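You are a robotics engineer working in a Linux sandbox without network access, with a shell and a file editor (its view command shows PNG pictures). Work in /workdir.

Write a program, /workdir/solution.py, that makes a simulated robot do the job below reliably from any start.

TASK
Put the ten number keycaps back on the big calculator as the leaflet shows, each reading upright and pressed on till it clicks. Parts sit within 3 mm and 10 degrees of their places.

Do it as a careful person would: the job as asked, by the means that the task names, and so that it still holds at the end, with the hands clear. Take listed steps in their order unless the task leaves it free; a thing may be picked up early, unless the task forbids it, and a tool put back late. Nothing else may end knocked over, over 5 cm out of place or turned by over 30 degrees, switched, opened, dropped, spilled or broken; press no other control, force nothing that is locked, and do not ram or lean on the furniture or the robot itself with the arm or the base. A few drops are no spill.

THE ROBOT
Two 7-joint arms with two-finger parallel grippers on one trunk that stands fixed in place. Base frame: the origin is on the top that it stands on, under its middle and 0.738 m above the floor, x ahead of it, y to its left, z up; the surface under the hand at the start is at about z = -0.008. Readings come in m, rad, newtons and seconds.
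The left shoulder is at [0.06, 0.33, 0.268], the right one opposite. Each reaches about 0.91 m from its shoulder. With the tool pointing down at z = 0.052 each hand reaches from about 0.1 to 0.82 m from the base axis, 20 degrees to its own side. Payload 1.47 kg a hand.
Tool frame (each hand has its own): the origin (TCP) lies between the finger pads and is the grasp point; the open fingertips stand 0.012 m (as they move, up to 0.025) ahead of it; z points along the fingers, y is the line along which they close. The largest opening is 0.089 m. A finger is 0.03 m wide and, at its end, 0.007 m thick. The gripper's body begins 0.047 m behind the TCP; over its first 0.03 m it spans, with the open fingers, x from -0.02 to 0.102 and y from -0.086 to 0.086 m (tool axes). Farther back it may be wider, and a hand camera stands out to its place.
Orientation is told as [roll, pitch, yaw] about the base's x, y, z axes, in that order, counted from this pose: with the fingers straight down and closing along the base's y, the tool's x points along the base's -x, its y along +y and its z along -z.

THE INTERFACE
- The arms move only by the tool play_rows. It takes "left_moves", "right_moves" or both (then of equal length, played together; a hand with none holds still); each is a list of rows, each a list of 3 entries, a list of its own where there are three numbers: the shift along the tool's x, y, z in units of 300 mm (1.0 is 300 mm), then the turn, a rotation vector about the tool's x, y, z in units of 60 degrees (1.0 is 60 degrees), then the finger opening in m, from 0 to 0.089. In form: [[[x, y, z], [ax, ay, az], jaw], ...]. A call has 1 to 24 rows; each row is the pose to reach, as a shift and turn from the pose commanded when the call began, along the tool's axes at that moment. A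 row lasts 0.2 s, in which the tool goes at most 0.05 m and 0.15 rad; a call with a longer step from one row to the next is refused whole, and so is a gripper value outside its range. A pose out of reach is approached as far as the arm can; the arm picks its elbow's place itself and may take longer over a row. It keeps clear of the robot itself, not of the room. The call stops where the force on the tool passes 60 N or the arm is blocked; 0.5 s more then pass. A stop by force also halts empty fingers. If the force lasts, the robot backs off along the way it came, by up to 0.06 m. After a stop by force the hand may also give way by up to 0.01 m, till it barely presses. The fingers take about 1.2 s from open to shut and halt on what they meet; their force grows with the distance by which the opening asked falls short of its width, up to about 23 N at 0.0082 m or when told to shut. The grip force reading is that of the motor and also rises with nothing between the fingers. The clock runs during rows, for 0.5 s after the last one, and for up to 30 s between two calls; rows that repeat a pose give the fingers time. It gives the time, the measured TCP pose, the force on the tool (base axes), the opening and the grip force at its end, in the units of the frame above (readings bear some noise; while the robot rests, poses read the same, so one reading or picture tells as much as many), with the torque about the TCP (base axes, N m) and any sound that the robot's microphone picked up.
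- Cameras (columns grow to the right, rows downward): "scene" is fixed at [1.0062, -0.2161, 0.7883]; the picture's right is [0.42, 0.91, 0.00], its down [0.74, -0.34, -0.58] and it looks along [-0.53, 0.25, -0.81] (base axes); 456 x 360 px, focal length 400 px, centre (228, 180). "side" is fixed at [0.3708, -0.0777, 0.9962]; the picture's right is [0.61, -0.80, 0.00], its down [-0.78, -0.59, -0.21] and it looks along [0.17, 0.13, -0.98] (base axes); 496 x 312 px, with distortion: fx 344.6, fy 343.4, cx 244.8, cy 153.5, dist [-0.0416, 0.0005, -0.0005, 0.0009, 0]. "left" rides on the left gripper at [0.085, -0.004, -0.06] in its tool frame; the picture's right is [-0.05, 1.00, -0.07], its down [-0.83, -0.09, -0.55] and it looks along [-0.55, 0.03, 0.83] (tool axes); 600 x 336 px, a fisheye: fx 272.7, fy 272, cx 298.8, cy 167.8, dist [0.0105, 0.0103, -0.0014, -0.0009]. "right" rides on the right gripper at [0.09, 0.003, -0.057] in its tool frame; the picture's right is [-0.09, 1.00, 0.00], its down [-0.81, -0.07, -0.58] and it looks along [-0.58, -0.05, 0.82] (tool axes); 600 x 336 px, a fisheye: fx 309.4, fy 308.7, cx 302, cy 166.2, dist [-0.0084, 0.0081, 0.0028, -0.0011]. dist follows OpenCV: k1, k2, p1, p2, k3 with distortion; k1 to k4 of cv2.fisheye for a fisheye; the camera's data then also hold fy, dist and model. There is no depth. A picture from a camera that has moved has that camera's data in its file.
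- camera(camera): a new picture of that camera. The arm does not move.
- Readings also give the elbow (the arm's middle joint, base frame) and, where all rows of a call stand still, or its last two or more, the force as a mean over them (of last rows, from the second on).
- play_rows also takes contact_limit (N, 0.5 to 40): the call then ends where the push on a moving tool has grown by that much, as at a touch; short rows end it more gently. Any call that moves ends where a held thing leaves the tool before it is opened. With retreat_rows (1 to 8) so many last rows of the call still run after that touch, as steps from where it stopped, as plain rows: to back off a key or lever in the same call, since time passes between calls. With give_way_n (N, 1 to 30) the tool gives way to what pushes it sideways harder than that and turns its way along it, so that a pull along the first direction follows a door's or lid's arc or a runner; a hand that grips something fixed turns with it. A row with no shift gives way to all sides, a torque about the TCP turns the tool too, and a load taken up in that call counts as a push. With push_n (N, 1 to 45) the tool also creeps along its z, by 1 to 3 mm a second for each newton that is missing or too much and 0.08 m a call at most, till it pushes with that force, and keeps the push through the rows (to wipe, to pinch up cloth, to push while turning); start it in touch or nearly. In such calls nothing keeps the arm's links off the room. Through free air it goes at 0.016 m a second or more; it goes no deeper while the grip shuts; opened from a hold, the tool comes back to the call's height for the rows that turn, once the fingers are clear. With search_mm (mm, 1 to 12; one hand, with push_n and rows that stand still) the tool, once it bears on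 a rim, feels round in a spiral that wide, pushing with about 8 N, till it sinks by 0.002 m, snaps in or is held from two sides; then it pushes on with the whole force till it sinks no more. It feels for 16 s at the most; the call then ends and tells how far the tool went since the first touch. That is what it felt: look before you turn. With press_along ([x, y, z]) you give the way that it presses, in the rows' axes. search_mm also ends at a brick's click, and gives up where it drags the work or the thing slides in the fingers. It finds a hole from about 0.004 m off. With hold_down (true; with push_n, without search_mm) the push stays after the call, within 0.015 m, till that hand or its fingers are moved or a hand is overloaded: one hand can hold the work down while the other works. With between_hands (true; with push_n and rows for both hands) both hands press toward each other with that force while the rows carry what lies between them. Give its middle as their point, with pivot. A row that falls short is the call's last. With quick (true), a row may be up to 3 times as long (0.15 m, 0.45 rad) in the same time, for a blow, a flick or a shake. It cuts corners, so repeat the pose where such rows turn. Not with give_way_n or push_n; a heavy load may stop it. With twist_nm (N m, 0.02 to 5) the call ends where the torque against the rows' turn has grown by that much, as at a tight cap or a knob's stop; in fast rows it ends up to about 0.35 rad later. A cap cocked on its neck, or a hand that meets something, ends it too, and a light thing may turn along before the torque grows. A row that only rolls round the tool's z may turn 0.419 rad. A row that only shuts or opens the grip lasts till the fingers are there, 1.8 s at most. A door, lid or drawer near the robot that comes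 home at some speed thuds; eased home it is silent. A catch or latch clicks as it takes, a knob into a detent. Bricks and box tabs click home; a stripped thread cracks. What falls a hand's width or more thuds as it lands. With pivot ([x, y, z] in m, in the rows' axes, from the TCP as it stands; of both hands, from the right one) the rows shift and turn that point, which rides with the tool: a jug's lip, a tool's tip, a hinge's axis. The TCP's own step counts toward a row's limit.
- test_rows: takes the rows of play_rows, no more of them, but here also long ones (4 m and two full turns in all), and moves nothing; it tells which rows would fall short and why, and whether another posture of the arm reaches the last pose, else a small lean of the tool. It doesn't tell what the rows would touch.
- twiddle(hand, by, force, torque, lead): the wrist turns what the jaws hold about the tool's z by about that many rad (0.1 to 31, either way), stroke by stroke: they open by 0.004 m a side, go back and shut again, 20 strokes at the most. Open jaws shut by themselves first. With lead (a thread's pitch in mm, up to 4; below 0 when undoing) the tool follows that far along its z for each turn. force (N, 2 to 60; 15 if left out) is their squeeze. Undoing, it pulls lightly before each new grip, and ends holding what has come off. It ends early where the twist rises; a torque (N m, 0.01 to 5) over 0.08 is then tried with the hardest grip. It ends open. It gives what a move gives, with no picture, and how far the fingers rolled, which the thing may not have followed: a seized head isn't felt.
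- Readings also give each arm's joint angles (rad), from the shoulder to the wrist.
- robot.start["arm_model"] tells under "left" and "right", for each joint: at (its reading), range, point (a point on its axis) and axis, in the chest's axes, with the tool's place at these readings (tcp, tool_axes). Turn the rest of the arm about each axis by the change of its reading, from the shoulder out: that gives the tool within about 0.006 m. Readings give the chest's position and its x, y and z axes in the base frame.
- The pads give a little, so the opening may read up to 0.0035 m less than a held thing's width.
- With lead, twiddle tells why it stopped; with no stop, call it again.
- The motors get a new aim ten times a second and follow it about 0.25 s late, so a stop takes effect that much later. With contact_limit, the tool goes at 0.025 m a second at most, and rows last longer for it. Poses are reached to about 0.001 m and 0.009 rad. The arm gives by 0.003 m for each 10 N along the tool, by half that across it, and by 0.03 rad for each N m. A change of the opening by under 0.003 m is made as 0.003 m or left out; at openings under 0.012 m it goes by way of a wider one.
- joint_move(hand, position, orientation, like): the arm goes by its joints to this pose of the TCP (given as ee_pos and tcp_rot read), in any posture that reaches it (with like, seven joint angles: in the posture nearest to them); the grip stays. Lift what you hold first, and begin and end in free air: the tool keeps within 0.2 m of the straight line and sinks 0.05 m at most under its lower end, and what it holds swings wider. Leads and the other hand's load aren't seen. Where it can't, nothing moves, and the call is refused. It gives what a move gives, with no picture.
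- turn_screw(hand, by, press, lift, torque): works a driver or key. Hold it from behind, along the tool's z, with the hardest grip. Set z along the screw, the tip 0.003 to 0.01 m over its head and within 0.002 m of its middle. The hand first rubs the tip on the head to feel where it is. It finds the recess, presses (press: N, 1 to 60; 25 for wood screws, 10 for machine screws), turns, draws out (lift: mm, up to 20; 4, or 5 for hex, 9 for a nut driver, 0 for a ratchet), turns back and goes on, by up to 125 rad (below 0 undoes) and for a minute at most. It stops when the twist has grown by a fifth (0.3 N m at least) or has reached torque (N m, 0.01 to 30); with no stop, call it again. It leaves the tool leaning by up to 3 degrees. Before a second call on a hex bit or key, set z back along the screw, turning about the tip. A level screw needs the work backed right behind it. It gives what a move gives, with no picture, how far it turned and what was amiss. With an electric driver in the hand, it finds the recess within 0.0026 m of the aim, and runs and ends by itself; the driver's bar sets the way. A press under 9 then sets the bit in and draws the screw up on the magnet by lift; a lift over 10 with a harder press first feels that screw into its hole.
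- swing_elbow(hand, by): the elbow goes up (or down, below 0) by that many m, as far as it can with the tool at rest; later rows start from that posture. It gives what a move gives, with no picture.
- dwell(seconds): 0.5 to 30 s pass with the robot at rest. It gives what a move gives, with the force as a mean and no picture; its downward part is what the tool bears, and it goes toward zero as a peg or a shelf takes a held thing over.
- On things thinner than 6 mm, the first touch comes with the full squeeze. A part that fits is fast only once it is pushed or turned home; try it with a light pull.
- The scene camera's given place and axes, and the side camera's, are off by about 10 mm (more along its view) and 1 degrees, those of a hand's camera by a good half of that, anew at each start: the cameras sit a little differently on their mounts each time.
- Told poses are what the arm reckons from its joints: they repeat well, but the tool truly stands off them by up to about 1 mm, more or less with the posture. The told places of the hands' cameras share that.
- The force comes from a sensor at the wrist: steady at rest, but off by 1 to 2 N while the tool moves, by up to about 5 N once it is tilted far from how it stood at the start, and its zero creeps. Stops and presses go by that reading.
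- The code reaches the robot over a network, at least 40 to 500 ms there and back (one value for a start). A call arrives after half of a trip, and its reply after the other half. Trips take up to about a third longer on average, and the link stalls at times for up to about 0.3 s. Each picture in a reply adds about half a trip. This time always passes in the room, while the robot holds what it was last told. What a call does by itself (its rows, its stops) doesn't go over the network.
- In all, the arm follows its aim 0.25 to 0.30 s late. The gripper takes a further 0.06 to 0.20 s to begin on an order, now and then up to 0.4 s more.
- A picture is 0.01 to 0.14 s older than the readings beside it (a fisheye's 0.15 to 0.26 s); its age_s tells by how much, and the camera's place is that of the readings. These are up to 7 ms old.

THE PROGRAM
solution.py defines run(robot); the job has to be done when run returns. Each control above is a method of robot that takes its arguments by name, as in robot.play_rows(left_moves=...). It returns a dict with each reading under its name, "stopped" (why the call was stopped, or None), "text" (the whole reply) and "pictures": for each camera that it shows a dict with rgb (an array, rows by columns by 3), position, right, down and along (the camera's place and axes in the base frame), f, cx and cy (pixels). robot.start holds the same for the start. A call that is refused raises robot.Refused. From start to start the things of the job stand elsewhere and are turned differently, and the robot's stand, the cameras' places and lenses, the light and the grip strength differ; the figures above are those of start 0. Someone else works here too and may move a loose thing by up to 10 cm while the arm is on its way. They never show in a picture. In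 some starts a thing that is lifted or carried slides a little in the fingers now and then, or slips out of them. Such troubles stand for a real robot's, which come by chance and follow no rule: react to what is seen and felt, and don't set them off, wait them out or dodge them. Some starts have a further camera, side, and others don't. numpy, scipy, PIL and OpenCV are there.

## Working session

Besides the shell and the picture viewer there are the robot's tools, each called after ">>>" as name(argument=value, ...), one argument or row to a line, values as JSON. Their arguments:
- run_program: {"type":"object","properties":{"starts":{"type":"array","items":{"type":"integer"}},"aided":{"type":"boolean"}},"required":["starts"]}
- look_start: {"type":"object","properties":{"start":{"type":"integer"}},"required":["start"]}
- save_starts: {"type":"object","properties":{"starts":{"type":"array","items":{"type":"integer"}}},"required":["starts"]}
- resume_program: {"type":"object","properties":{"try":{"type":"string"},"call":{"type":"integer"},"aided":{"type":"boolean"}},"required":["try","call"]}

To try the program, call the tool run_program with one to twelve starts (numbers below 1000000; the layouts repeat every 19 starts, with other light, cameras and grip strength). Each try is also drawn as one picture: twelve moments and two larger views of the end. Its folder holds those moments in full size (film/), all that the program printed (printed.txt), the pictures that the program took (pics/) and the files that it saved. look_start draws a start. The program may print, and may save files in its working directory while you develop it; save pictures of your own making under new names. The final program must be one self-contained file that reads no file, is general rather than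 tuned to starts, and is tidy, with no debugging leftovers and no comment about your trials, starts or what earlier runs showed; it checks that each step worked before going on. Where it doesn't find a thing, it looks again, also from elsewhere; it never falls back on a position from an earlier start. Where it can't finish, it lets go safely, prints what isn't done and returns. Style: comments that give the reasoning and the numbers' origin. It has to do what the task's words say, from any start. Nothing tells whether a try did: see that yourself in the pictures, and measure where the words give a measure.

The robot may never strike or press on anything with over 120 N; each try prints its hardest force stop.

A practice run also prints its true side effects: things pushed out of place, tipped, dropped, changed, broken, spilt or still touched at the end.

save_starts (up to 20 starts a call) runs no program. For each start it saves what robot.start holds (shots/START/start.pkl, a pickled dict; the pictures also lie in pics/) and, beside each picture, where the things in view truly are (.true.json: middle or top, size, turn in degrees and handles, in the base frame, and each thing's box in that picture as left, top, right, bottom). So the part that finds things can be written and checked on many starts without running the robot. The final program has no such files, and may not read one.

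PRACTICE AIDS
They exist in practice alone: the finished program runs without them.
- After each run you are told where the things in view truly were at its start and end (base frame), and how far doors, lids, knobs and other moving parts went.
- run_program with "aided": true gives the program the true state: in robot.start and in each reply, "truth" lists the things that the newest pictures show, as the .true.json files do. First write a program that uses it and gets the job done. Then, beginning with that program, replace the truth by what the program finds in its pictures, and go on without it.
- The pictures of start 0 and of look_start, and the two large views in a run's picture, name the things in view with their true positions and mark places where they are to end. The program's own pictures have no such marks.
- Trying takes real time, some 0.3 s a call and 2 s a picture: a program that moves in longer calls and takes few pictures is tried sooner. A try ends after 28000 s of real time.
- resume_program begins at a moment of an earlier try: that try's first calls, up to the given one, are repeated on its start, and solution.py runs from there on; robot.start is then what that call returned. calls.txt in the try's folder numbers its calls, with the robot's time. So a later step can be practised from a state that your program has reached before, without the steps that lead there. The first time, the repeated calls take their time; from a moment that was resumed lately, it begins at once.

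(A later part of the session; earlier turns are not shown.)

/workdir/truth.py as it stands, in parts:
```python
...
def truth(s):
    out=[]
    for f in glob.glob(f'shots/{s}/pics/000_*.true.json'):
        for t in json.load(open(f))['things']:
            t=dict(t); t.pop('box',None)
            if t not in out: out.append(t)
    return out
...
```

```bash
cd /workdir && cat src/b_arm.py && cat truth.py geo.py sheet.py base.py
```

```text
# ---------------------------------------------------------------- arms

class Link:
    """The robot, with its newest readings and the sounds heard so far."""

    def __init__(self, robot):
        self.robot, self.readings, self.heard = robot, dict(robot.start), []

    def call(self, control, **arguments):
        reply = getattr(self.robot, control)(**arguments)
        self.readings.update(reply)
        if reply.get("heard"):
            self.heard.append(str(reply["heard"]))
        return reply


class Arm:
    """Kinematics and basic moves of one arm."""

    def __init__(self, link, side):
        self.link, self.side = link, side
        self.mirror = 1 if side == "left" else -1
        start = link.robot.start
        model = start["arm_model"][side]
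        chest = pose(np.array(start["chest axes"]).T, start["chest position"])
        self.zero, self.limits = np.array(model["at"]), np.array(model["range"])
        self.pivots = apply(chest, model["point"])
        self.axes = unit(np.array(model["axis"]) @ chest[:3, :3].T)
        self.zero_tool = chest @ pose(np.array(model["tool_axes"]).T, model["tcp"])
        self.shoulder = self.pivots[0]
        self.jaw = self.opening
        self.camera_error = np.zeros(6)
        self.parked = False

    def reading(self, name):
        return np.array(self.link.readings[f"{self.side}_{name}"], float)

    @property
    def tool(self):
        return pose(turn("xyz", self.reading("tcp_rot")) @ FINGERS_DOWN, self.reading("ee_pos"))

    @property
    def opening(self):
        return float(self.reading("grip_width"))

    @property
    def joints(self):
        return self.reading("joint angles")

    @property
    def force(self):
        return self.reading("ft_force")

    def forward(self, q):
        """Tool poses, joint points and joint axes for rows of joint angles."""
        R, t = np.tile(np.eye(3), (len(q), 1, 1)), np.zeros((len(q), 3))
        points, axes = [], []
        for j in range(7):
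            points.append(R @ self.pivots[j] + t)
            axes.append(R @ self.axes[j])
            R = R @ Rotation.from_rotvec(np.outer(q[:, j] - self.zero[j], self.axes[j])).as_matrix()
            t = points[-1] - R @ self.pivots[j]
        T = np.tile(np.eye(4), (len(q), 1, 1))
        T[:, :3, :3], T[:, :3, 3] = R, t
        return T @ self.zero_tool, np.stack(points, 1), np.stack(axes, 1)

    def solve(self, poses, q):
        """Joint angles for the poses by damped least squares from q, and each one's cost:
        infinite if it misses, high near a joint's end or near the robot's own columns."""
        poses, q = np.asarray(poses), np.array(q, float)
        for _ in range(25):
            T, points, axes = self.forward(q)
            twist = poses[:, :3, :3] @ T[:, :3, :3].transpose(0, 2, 1)
            # A radian counts as much as 0.2 m, about the length of the hand.
            miss = np.c_[poses[:, :3, 3] - T[:, :3, 3],
                         0.2 * Rotation.from_matrix(twist).as_rotvec()]
            J = np.concatenate([np.cross(axes, T[:, None, :3, 3] - points), 0.2 * axes], 2)
            normal = J.transpose(0, 2, 1) @ J + 1e-4 * np.eye(6)
            step = (J @ np.linalg.solve(normal, miss[..., None]))[..., 0]
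            q += step / np.maximum(1, np.abs(step).max(1, keepdims=True) / 0.4)
            q[:, :6] = np.clip(q[:, :6], self.limits[:6, 0] + 0.04, self.limits[:6, 1] - 0.04)
        q[:, 6] = wrapped(q[:, 6])
        room = np.minimum(q - self.limits[:, 0], self.limits[:, 1] - q)
        cost = (4 * np.maximum(0, 0.7 - room) ** 2).sum(1)
        cost += 100 * np.maximum(0, 0.03 - self.room_to_columns(T, points))
        cost[(np.linalg.norm(miss, axis=1) > 0.001) | (room[:, 6] < 0.1)] = np.inf
        return q, cost

    def room_to_columns(self, T, points):
        """Rough gap between the arm and the middle pole or the two shoulder columns."""
        forearm = [points[:, 3] + f * (points[:, 5] - points[:, 3]) for f in np.linspace(0, 1, 5)]
        hand = np.concatenate([placed(T, BODY_POINTS), placed(T, np.zeros((1, 3)))], 1)[..., :2]
        limbs = np.stack(forearm + [points[:, 6]], 1)[..., :2]
        own, other = self.shoulder[:2], self.shoulder[:2] * [1, -1]

        def gap(parts, column):
            return np.linalg.norm(parts - column, axis=2).min(1)

        return np.min([gap(limbs, POLE) - 0.09, gap(limbs, other) - 0.11, gap(hand, POLE) - 0.035,
                       gap(hand, other) - 0.055, gap(hand, own) - 0.055], axis=0)

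    def postures(self, poses):
        """For each pose, four postures and their costs: the elbow upright, leaning to either
        side, and with the wrist turned over, which reaches closer to the arm's own column."""
        poses = np.asarray(poses)
        out = poses[:, :3, 3] - 0.2 * poses[:, :3, 2] - self.shoulder
        facing = -self.mirror * np.arctan2(out[:, 1], out[:, 0])
        kinds = np.array([[0, 0.2, 0, 2.0, 0, 0.9, 0], [-0.7, 0.4, 0.9, 2.0, 0, 0.9, 0],
                          [0.7, 0.4, -0.9, 2.0, 0, 0.9, 0], [0, 0.2, 0, 2.6, 2.4, -0.4, 0]])
        seeds = np.tile(kinds, (len(poses), 1))
        seeds[:, 0] += np.repeat(facing, len(kinds))
        goals = np.repeat(poses, len(kinds), 0)
        T, _, axes = self.forward(seeds)
        seeds[:, 6] = np.arctan2((np.cross(T[:, :3, 0], goals[:, :3, 0]) * axes[:, 6]).sum(1),
                                 (T[:, :3, 0] * goals[:, :3, 0]).sum(1))
        q, cost = self.solve(goals, seeds)
        return q.reshape(-1, len(kinds), 7), cost.reshape(-1, len(kinds)) + [0, 0.4, 0.4, 6]

    def jump(self, T, q):
        """Go to a pose by the joints.  False if the robot finds no way there."""
        angles = Rotation.from_matrix(T[:3, :3] @ FINGERS_DOWN).as_euler("xyz")
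        try:
            self.link.call("joint_move", hand=self.side, position=T[:3, 3].tolist(),
                           orientation=angles.tolist(), like=list(map(float, q)))
        except self.link.robot.Refused:
            return False
        self.parked = False
        return self.is_at(T)

    def is_at(self, T):
        off = difference(self.tool, T)
        return np.linalg.norm(off[:3]) < 0.004 and np.linalg.norm(off[3:]) < 0.04

    def rows(self, moves):
        """Arguments of play_rows or test_rows for steps in m and rad."""
        return {f"{self.side}_moves": [[(m[:3] / 0.3).tolist(), (m[3:] / (np.pi / 3)).tolist(),
                                        float(self.jaw)] for m in moves]}

    def can_follow(self, path):
        moves = [difference(self.tool, T) for T in path]
        return "fall short" not in self.link.robot.test_rows(**self.rows(moves))["text"]

    def follow(self, path, step=0.04, **options):
        """Move through the poses in straight rows.  True if nothing stopped the arm."""
        fine = [self.tool]
        for goal in path:
            start = fine[-1]
            whole = difference(start, goal)
            n = int(max(np.linalg.norm(whole[:3]) / step, np.linalg.norm(whole[3:]) / 0.13)) + 1
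            fine += [nudged(start, whole * k / n) for k in range(1, n + 1)]
        # Twenty rows turn by less than half a turn, so their rotation vectors don't wrap.
        for k in range(0, len(fine) - 1, 20):
            moves = [difference(fine[k], T) for T in fine[k + 1:k + 21]]
            reply = self.link.call("play_rows", **self.rows(moves), **options)
            if reply["stopped"] or "out of reach" in reply["text"]:
                return False
        return True

    def shift(self, by, **options):
        return self.follow([shifted(self.tool, by)], **options)

    def settle_at(self, T):
        """A move ends up to 1 mm off; repeat it until the reading is within half of that."""
        for _ in range(4):
            if not self.follow([T], contact_limit=6):
                return False
            if np.linalg.norm((self.tool - T)[:3, 3]) < 0.0005:
                break
        return True

    def touch(self, by, force=3.0):
        """Creep along `by` until the push has grown by `force`.  True if it met something."""
        self.shift(by, step=0.0015, contact_limit=force)
        return "force" in str(self.link.readings["stopped"])

    def set_jaw(self, opening):
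        self.jaw = opening
        self.link.call("play_rows", **self.rows([np.zeros(6)] * 3))

    def look(self):
        # A fisheye picture is up to 0.26 s old, so the arm has to have been still that long.
        self.link.call("dwell", seconds=0.5)
        return View(self.link.robot.camera(camera=self.side)["pictures"][self.side], self)


import json,pickle,glob
def truth(s):
    out=[]
    for f in glob.glob(f'shots/{s}/pics/000_*.true.json'):
        for t in json.load(open(f))['things']:
            t=dict(t); t.pop('box',None)
            if t not in out: out.append(t)
    return out
if __name__=='__main__':
  for s in range(20):
    d=pickle.load(open(f'shots/{s}/start.pkl','rb'))
    print('==',s,d['left_ee_pos'],d['left_tcp_rot'],d['right_ee_pos'],d['right_tcp_rot'], [(c,d['pictures'][c]['f'],d['pictures'][c]['rgb'].shape[:2]) for c in ('left','right')])
    T=truth(s)
    for t in T:
        if 'number' not in t['name']: print('  ',t)
    print('  ',[(t['centre'],t['tilt']) for t in T if 'number' in t['name']], set(tuple(t['size']) for t in T if 'number' in t['name']))
import numpy as np, cv2, pickle, json
from scipy.spatial.transform import Rotation as Rot
def Rz(a): return Rot.from_euler('z',a).as_matrix()
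def project(p,P):
    P=np.asarray(P,float); d=P-np.asarray(p['position'])
    x=d@np.asarray(p['right']);y=d@np.asarray(p['down']);z=d@np.asarray(p['along'])
    m=p.get('model'); fy=p.get('fy',p['f'])
    if m=='fisheye':
        r=np.hypot(x,y)+1e-12; t=np.arctan2(r,z);k=p['dist']
        td=t*(1+k[0]*t**2+k[1]*t**4+k[2]*t**6+k[3]*t**8)
        u,v=x/r*td,y/r*td
    else:
        u,v=x/z,y/z
        if m=='radial':
            k=p['dist'];r2=u*u+v*v;g=1+k[0]*r2+k[1]*r2**2+k[4]*r2**3
            u,v=u*g+2*k[2]*u*v+k[3]*(r2+2*u*u),v*g+k[2]*(r2+2*v*v)+2*k[3]*u*v
    return np.stack([p['cx']+p['f']*u,p['cy']+fy*v],-1)
def rect(p,o,ex,ey,w,h,res):
    xs=(np.arange(int(w/res))+.5)*res-w/2; ys=h/2-(np.arange(int(h/res))+.5)*res
    P=np.asarray(o)+xs[None,:,None]*np.asarray(ex)+ys[:,None,None]*np.asarray(ey)
    uv=project(p,P).astype(np.float32)
    return cv2.remap(np.ascontiguousarray(p['rgb'][...,::-1]),uv[...,0],uv[...,1],cv2.INTER_CUBIC)
def loadpic(f):
    p=json.load(open(f[:-4]+'.json')); p['rgb']=cv2.imread(f)[...,::-1].copy(); return p
import sys,glob,cv2,numpy as np,os
def sheet(files,out,cols=3,scale=1):
    ims=[]
    for f in files:
        im=cv2.imread(f) if isinstance(f,str) else f
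        if scale!=1: im=cv2.resize(im,None,fx=scale,fy=scale,interpolation=cv2.INTER_CUBIC if scale>1 else cv2.INTER_AREA)
        if isinstance(f,str): cv2.putText(im,os.path.basename(f)[:-4],(5,15),0,0.5,(0,255,255),1)
        ims.append(im)
    H=max(i.shape[0] for i in ims);W=max(i.shape[1] for i in ims)
    rows=(len(ims)+cols-1)//cols
    o=np.zeros((rows*H,cols*W,3),np.uint8)
    for k,i in enumerate(ims):
        if i.ndim==2: i=np.dstack([i]*3)
        o[k//cols*H:k//cols*H+i.shape[0],k%cols*W:k%cols*W+i.shape[1]]=i
    cv2.imwrite(out,o)
if __name__=='__main__':
    sheet(sys.argv[4:],sys.argv[1],int(sys.argv[2]),float(sys.argv[3]))
import numpy as np, pickle, cv2
from scipy.spatial.transform import Rotation as Rot
R0=np.diag([-1.,1,-1])
def Rz(a): return Rot.from_euler('z',a).as_matrix()
def Ry(a): return Rot.from_euler('y',a).as_matrix()
def down(yaw,pitch=0): return Rz(yaw)@Ry(pitch)@R0
class A:
    def __init__(s,robot,h,log):
        s.r=robot;s.h=h;s.st=robot.start;s.jaw=0.089;s.log=log
    def pose(s):
        return np.array(s.st[s.h+'_ee_pos']),Rot.from_euler('xyz',s.st[s.h+'_tcp_rot']).as_matrix()@R0
    def show(s,tag=''):
        t=s.st;h=s.h
        ex=[l for l in t['text'].split('\n') if not l.startswith(('left_','right_','chest','time_s','stopped','left joints','right joints'))]
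        print(tag,t['time_s'],t[h+'_ee_pos'],t[h+'_tcp_rot'],'F',t[h+'_ft_force'],t[h+'_ft_torque'],'w',t[h+'_grip_width'],t[h+'_grasp_force'],t['stopped'],ex,list(t['pictures']))
    def rows(s,rows,**k):
        s.st=s.r.play_rows(**{s.h+'_moves':rows},**k)
    def move(s,p=None,R=None,jaw=None,step=.045,hold=0,tag='',**k):
        p0,Q=s.pose()
        if jaw is not None: s.jaw=jaw
        d=np.zeros(3) if p is None else Q.T@(np.array(p)-p0); w=np.zeros(3) if R is None else Rot.from_matrix(Q.T@R).as_rotvec()
        n=max(1,int(np.ceil(max(np.linalg.norm(d)/step,np.linalg.norm(w)/.14))))
        rows=[[list(d*i/n/.3),list(w*i/n/np.radians(60)),s.jaw] for i in range(1,n+1)]
        rows+=[rows[-1]]*hold
        s.rows(rows[:24],**k)
        if n>24 and not s.st['stopped'] and 'out of reach' not in s.st['text']: return s.move(p,R,jaw,step,hold,tag,**k)
        if tag: s.show(tag)
    def err(s,p,R):
        p0,Q=s.pose(); return np.round((p0-p)*1000,1),np.round(Rot.from_matrix(Q@R.T).as_rotvec()*1000)
    def jm(s,p,R,**k):
        s.st=s.r.joint_move(hand=s.h,position=list(p),orientation=list(Rot.from_matrix(R@R0).as_euler('xyz')),**k)
    def pic(s,tag=''):
        r=s.r.camera(camera=s.h); p=r['pictures'][s.h]; p['tcp']=s.pose(); p['tag']=tag; p['truth']=r.get('truth'); p['hand']=s.h; p['q']=s.st[s.h+'_joint angles']; p['w']=s.st[s.h+'_grip_width']
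        s.log.append(p); return p
    def view(s,target,yaw,pitch,dist):
        R=down(yaw,pitch); ax=np.array([-.45,0,.893]); c=np.array([.088,0,-.058])
        return np.array(target)-R@(c+ax*dist),R
```

```bash
cd /workdir && ls shots/15/pics start0/pics runs/004_start15 runs/004_start15/pics | head -100 && python3 sheet.py v/s.png 2 1.4 shots/15/pics/000_scene.png shots/15/pics/000_left.png shots/15/pics/000_right.png shots/0/pics/000_scene.png && cat solution.py | tail -60
```

```text
runs/004_start15:
calls.txt
film
film.png
log.pkl
pics
printed.txt
solution.py

runs/004_start15/pics:
000_left.json
000_left.png
000_right.json
000_right.png
000_scene.json
000_scene.png
000_side.json
000_side.png
003_left.json
003_left.png
006_left.json
006_left.png
008_left.json
008_left.png
010_left.json
010_left.png
013_left.json
013_left.png
015_left.json
015_left.png
017_left.json
017_left.png
020_left.json
020_left.png
025_left.json
025_left.png
027_left.json
027_left.png
030_left.json
030_left.png
046_left.json
046_left.png
053_left.json
053_left.png
060_left.json
060_left.png
067_left.json
067_left.png
074_left.json
074_left.png
081_left.json
081_left.png
090_left.json
090_left.png
094_left.json
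094_left.png
097_left.json
097_left.png

shots/15/pics:
000_left.json
000_left.png
000_left.true.json
000_right.json
000_right.png
000_right.true.json
000_scene.json
000_scene.png
000_scene.true.json
000_side.json
000_side.png
000_side.true.json

start0/pics:
000_left.json
000_left.png
000_right.json
000_right.png
000_scene.json
000_scene.png
000_side.json
000_side.png
    def pic(s,tag=''):
        r=s.r.camera(camera=s.h); p=r['pictures'][s.h]; p['tcp']=s.pose(); p['tag']=tag; p['truth']=r.get('truth'); p['hand']=s.h; p['q']=s.st[s.h+'_joint angles']; p['w']=s.st[s.h+'_grip_width']
        s.log.append(p); return p
    def view(s,target,yaw,pitch,dist):
        R=down(yaw,pitch); ax=np.array([-.45,0,.893]); c=np.array([.088,0,-.058])
        return np.array(target)-R@(c+ax*dist),R
def run(robot):
    log=[]; a=A(robot,'right',log);b=A(robot,'left',log)
    known=set(robot.start)|{'left_mean force','right_mean force',"left joints allow a turn about the tool's z of","right joints allow a turn about the tool's z of"}
    f0=robot.play_rows
    class W:
        def play_rows(s,**k):
            r=f0(**k)
            for q in r:
                if q not in known and not q.startswith('stopped in'): print('   NEW',q,':',r[q])
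            return r
        camera=staticmethod(robot.camera)
    a.r=W()
    def sh(t): print(t,np.round((a.pose()[0]-H)*1000,1),a.st['right_ft_force'],a.st['right_grip_width'],bool(a.st['stopped']))
    Q=Rz(np.radians(-84)); O=np.array([0.328,-0.073,-.002]); R=down(np.radians(6))
    b.move([.35,0.3,.31])
    for name,st in (('6',[.0289,-.0253]),('4',[-.0306,-.0253]),('8',[-.0009,.0034]),('2',[-.0009,-.0539]),('0',[-.0306,-.0825])):
      for yw in (6,-84):
        R=down(np.radians(yw)); out=[]
        for d in (-2,-1,0,1,2):
            H=O+Q@[*st,0.0342+.025]+R@[0,d/1000,0]
            if d==-2: a.move(H+[0,0,.03],R,jaw=.0205)
            a.move(H+[0,0,.001],R)
            a.move(H+[0,0,-.016],R,step=.002,contact_limit=3)
            e=a.pose()[0]-H; out.append((round(float(e@R[:,1]*1000+d),1),round(float(e[2]*1000),1)))
            a.move(a.pose()[0]+[0,0,.014])
        a.move(H+[0,0,.03],R)
        print(name,yw,out)
    for yw in (17,-73):
        c=np.array([0.329,-0.235,0.0148]);R=down(np.radians(yw));out=[]
        a.move(c+[0,0,.08],R,jaw=.03)
        for d in (12,9,8,7,6,5,4,3,2):
            a.move(c+[0,0,.025-d/1000],R); a.move(jaw=0,hold=2); out.append((round(float(c[2]+.025-a.pose()[0][2])*1000,1),a.st['right_grip_width'])); a.move(jaw=.03)
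        print(yw,out);a.move(c+[0,0,.08],R,jaw=.03)
    for c,yaw,st,mode in (([0.285,-0.332,.0148],28,[-.0009,-.0539],1),([0.329,-0.235,0.0148],-73,[-.0009,-.0253],0)):
        c=np.array(c);Rp=down(np.radians(yaw+90)); R=down(np.radians(6))
        a.move(c+[0,0,.1],Rp,jaw=.035)
        H=c+[0,0,.025-.0085]
        a.move(H,Rp)
        a.move(jaw=.0,hold=3)
        a.move(c+[0,0,.07],Rp)
        S=O+Q@[*st,0.0349]
        H=S+[0,0,.025-.0085]
        a.move(H+[0,0,.035],R,hold=1)
        a.move(H+[0,0,.010],R,hold=1)
        for i in (3,10):
            a.move(a.pose()[0]+[0,0,-.02],step=.001,contact_limit=i);sh('touch')
        a.move(jaw=.023);a.move(a.pose()[0]+[0,0,.015]);a.move(jaw=0 if mode else .004)
        H=S+[0,0,.0239];a.move(H+[0,0,.005],R)
        a.move(a.pose()[0]+[0,0,-.02],step=.001,contact_limit=3);sh('top')
        for i in range(10):
            F=np.array(a.st['right_ft_force']); d=np.r_[F[:2]*.0003,-.0035]
            a.rows([[list(R.T@d/.3),[0,0,0],a.jaw]]*3); sh('p')
            if 'heard' in a.st or a.st['right_ft_force'][2]>47: break
        a.move(a.pose()[0]+[0,0,.045])
```

View /workdir/v/s.png

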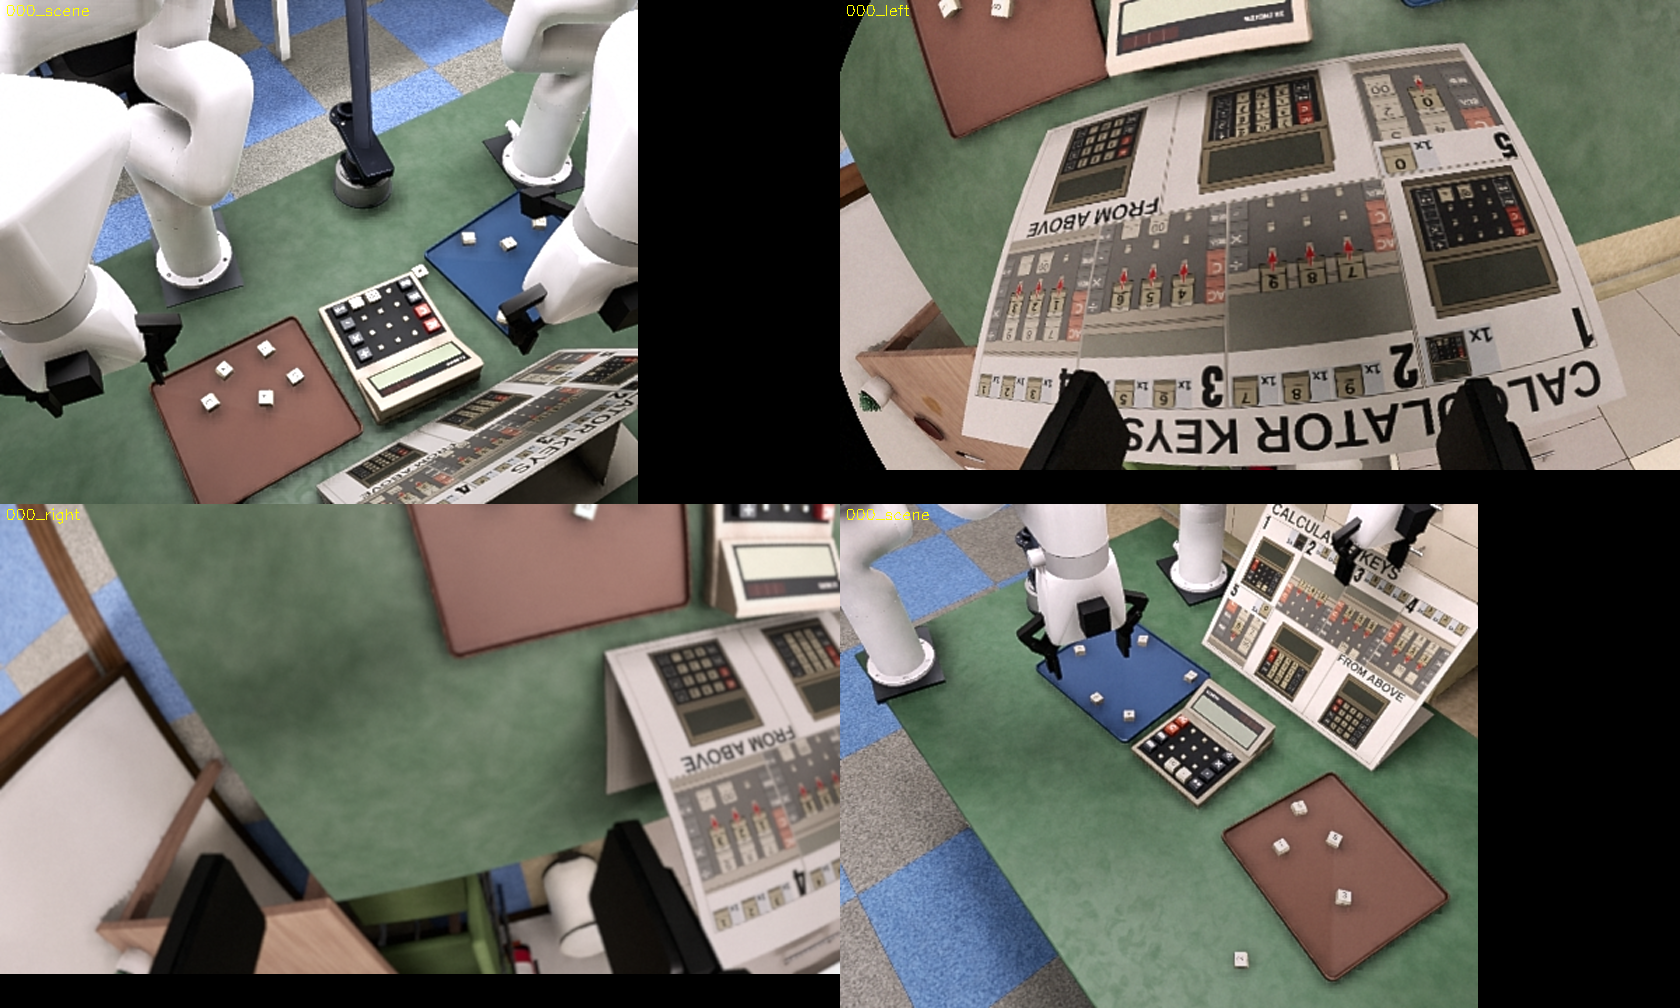

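```bash
cd /workdir && python3 sheet.py v/s.png 5 0.85 $(for i in $(seq 0 19); do echo shots/$i/pics/000_scene.png; done) && python3 sheet.py v/s2.png 3 1 runs/004_start15/pics/{003,006,008,010,013,015,017,020,025,027,030,090,094,097}_left.png && python3 - <<'E'
import pickle,numpy as np
from truth import truth
for s in range(20):
    d=pickle.load(open(f'shots/{s}/start.pkl','rb'))
    T=truth(s)
    c=[t for t in T if 'calculator' in t['name']][0]
    l=[t for t in T if 'leaflet' in t['name']][0]
    print(s,np.round(d['left_ee_pos'],2),np.round(d['right_ee_pos'],2),list(d['pictures']),'calc',c['centre'],c.get('turn',c.get('yaw')),'leaf',l['centre'],l.get('turn',l.get('yaw')))
print(T)
E
```

```text
0 [0.48 0.38 0.28] [ 0.46 -0.06  0.26] ['scene', 'right', 'left', 'side'] calc [0.495, 0.112, 0.02] 19.0 leaf [0.432, 0.386, 0.125] 16.0
1 [0.4  0.24 0.31] [ 0.39 -0.06  0.31] ['scene', 'right', 'left', 'side'] calc [0.339, 0.096, 0.026] -98.0 leaf [0.597, 0.082, 0.129] -102.0
2 [0.41 0.21 0.27] [ 0.41 -0.22  0.28] ['scene', 'right', 'left', 'side'] calc [0.314, 0.022, 0.026] -95.0 leaf [0.573, -0.048, 0.13] -91.0
3 [0.37 0.13 0.33] [ 0.37 -0.14  0.31] ['scene', 'right', 'left', 'side'] calc [0.335, 0.022, 0.019] -81.0 leaf [0.581, -0.007, 0.123] -74.0
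4 [0.46 0.01 0.33] [ 0.42 -0.33  0.29] ['scene', 'right', 'left', 'side'] calc [0.299, -0.075, 0.024] -105.0 leaf [0.573, -0.201, 0.126] -98.0
5 [0.1  0.73 0.35] [ 0.46 -0.01  0.31] ['scene', 'right', 'left', 'side'] calc [0.28, 0.163, 0.019] -84.0 leaf [0.55, 0.219, 0.123] -93.0
6 [0.5  0.39 0.26] [ 0.39 -0.06  0.28] ['scene', 'right', 'left', 'side'] calc [0.337, 0.086, 0.026] -103.0 leaf [0.622, 0.04, 0.129] -102.0
7 [0.44 0.13 0.26] [ 0.44 -0.22  0.27] ['scene', 'right', 'left', 'side'] calc [0.345, -0.032, 0.024] -88.0 leaf [0.591, -0.102, 0.126] -80.0
8 [0.36 0.15 0.31] [ 0.47 -0.2   0.28] ['scene', 'right', 'left', 'side'] calc [0.343, 0.057, 0.027] -107.0 leaf [0.595, 0.066, 0.132] -101.0
9 [0.39 0.36 0.31] [ 0.46 -0.06  0.26] ['scene', 'right', 'left', 'side'] calc [0.294, 0.078, 0.018] -123.0 leaf [0.515, -0.076, 0.123] -122.0
10 [0.36 0.15 0.32] [ 0.46 -0.18  0.26] ['scene', 'right', 'left', 'side'] calc [0.327, 0.01, 0.028] -73.0 leaf [0.591, 0.032, 0.13] -90.0
11 [0.4  0.23 0.32] [ 0.38 -0.11  0.3 ] ['scene', 'right', 'left', 'side'] calc [0.311, 0.086, 0.025] -100.0 leaf [0.598, 0.106, 0.128] -92.0
12 [0.52 0.37 0.27] [ 0.38 -0.08  0.31] ['scene', 'right', 'left', 'side'] calc [0.295, 0.086, 0.024] -117.0 leaf [0.513, -0.03, 0.128] -120.0
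13 [0.37 0.12 0.33] [ 0.35 -0.17  0.35] ['scene', 'right', 'left', 'side'] calc [0.316, -0.002, 0.029] -104.0 leaf [0.607, -0.053, 0.132] -101.0
14 [0.44 0.31 0.28] [ 0.48 -0.12  0.25] ['scene', 'right', 'left', 'side'] calc [0.28, 0.08, 0.024] -80.0 leaf [0.571, 0.129, 0.126] -88.0
15 [0.5  0.01 0.31] [ 0.41 -0.43  0.31] ['scene', 'right', 'left', 'side'] calc [0.328, -0.073, 0.026] -84.0 leaf [0.546, -0.033, 0.13] -81.0
16 [0.42 0.26 0.27] [ 0.36 -0.15  0.32] ['scene', 'right', 'left', 'side'] calc [0.301, 0.047, 0.023] -87.0 leaf [0.556, -0.019, 0.128] -81.0
17 [0.35 0.18 0.34] [ 0.37 -0.14  0.33] ['scene', 'right', 'left', 'side'] calc [0.301, 0.059, 0.023] -97.0 leaf [0.57, 0.039, 0.126] -95.0
18 [0.39 0.04 0.29] [ 0.42 -0.43  0.3 ] ['scene', 'right', 'left', 'side'] calc [0.312, -0.094, 0.027] -82.0 leaf [0.538, 0.067, 0.131] -72.0
19 [0.38 0.27 0.34] [ 0.45 -0.11  0.28] ['scene', 'right', 'left', 'side'] calc [0.495, 0.112, 0.02] 19.0 leaf [0.432, 0.386, 0.125] 16.0
[{'name': 'big desk calculator', 'centre': [0.495, 0.112, 0.02], 'size': [0.163, 0.196, 0.055], 'yaw': 19.0, 'tilt': 0, 'foot_top_z': [-0.008, 0.047]}, {'name': 'number keycap', 'centre': [0.376, 0.022, 0.003], 'size': [0.02, 0.019, 0.013], 'yaw': -114.0, 'tilt': 0, 'foot_top_z': [-0.004, 0.009]}, {'name': 'number keycap', 'centre': [0.314, -0.016, 0.003], 'size': [0.02, 0.019, 0.013], 'yaw': -166.0, 'tilt': 0, 'foot_top_z': [-0.004, 0.009]}, {'name': 'number keycap', 'centre': [0.337, 0.168, 0.003], 'size': [0.02, 0.019, 0.013], 'yaw': -67.0, 'tilt': 0, 'foot_top_z': [-0.004, 0.009]}, {'name': 'number keycap', 'centre': [0.205, 0.126, 0.003], 'size': [0.02, 0.019, 0.013], 'yaw': -33.0, 'tilt': 0, 'foot_top_z': [-0.004, 0.009]}, {'name': 'number keycap', 'centre': [0.177, 0.0, 0.003], 'size': [0.02, 0.019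, 0.013], 'yaw': -100.0, 'tilt': 0, 'foot_top_z': [-0.004, 0.009]}, {'name': 'number keycap', 'centre': [0.721, 0.131, 0.003], 'size': [0.02, 0.019, 0.013], 'yaw': 97.0, 'tilt': 0, 'foot_top_z': [-0.004, 0.009]}, {'name': 'number keycap', 'centre': [0.843, -0.01, -0.001], 'size': [0.02, 0.019, 0.013], 'yaw': 154.0, 'tilt': 0, 'foot_top_z': [-0.008, 0.005]}, {'name': 'number keycap', 'centre': [0.674, 0.195, 0.003], 'size': [0.02, 0.019, 0.013], 'yaw': 81.0, 'tilt': 0, 'foot_top_z': [-0.004, 0.009]}, {'name': 'number keycap', 'centre': [0.745, 0.213, 0.003], 'size': [0.02, 0.019, 0.013], 'yaw': 34.0, 'tilt': 0, 'foot_top_z': [-0.004, 0.009]}, {'name': 'number keycap', 'centre': [0.829, 0.17, 0.003], 'size': [0.02, 0.019, 0.013], 'yaw': 51.0, 'tilt': 0, 'foot_top_z': [-0.004, 0.009]}, {'name': 'calculator leaflet', 'centre': [0.432, 0.386, 0.125], 'size': [0.42, 0.193, 0.265], 'yaw': 16.0, 'tilt': 0, 'foot_top_z': [-0.008, 0.258]}, {'name': 'blue keycap tray', 'centre': [0.267, 0.056, -0.002], 'size': [0.266, 0.235, 0.012], 'yaw': 20.0, 'tilt': 0, 'foot_top_z': [-0.008, 0.004]}]
```

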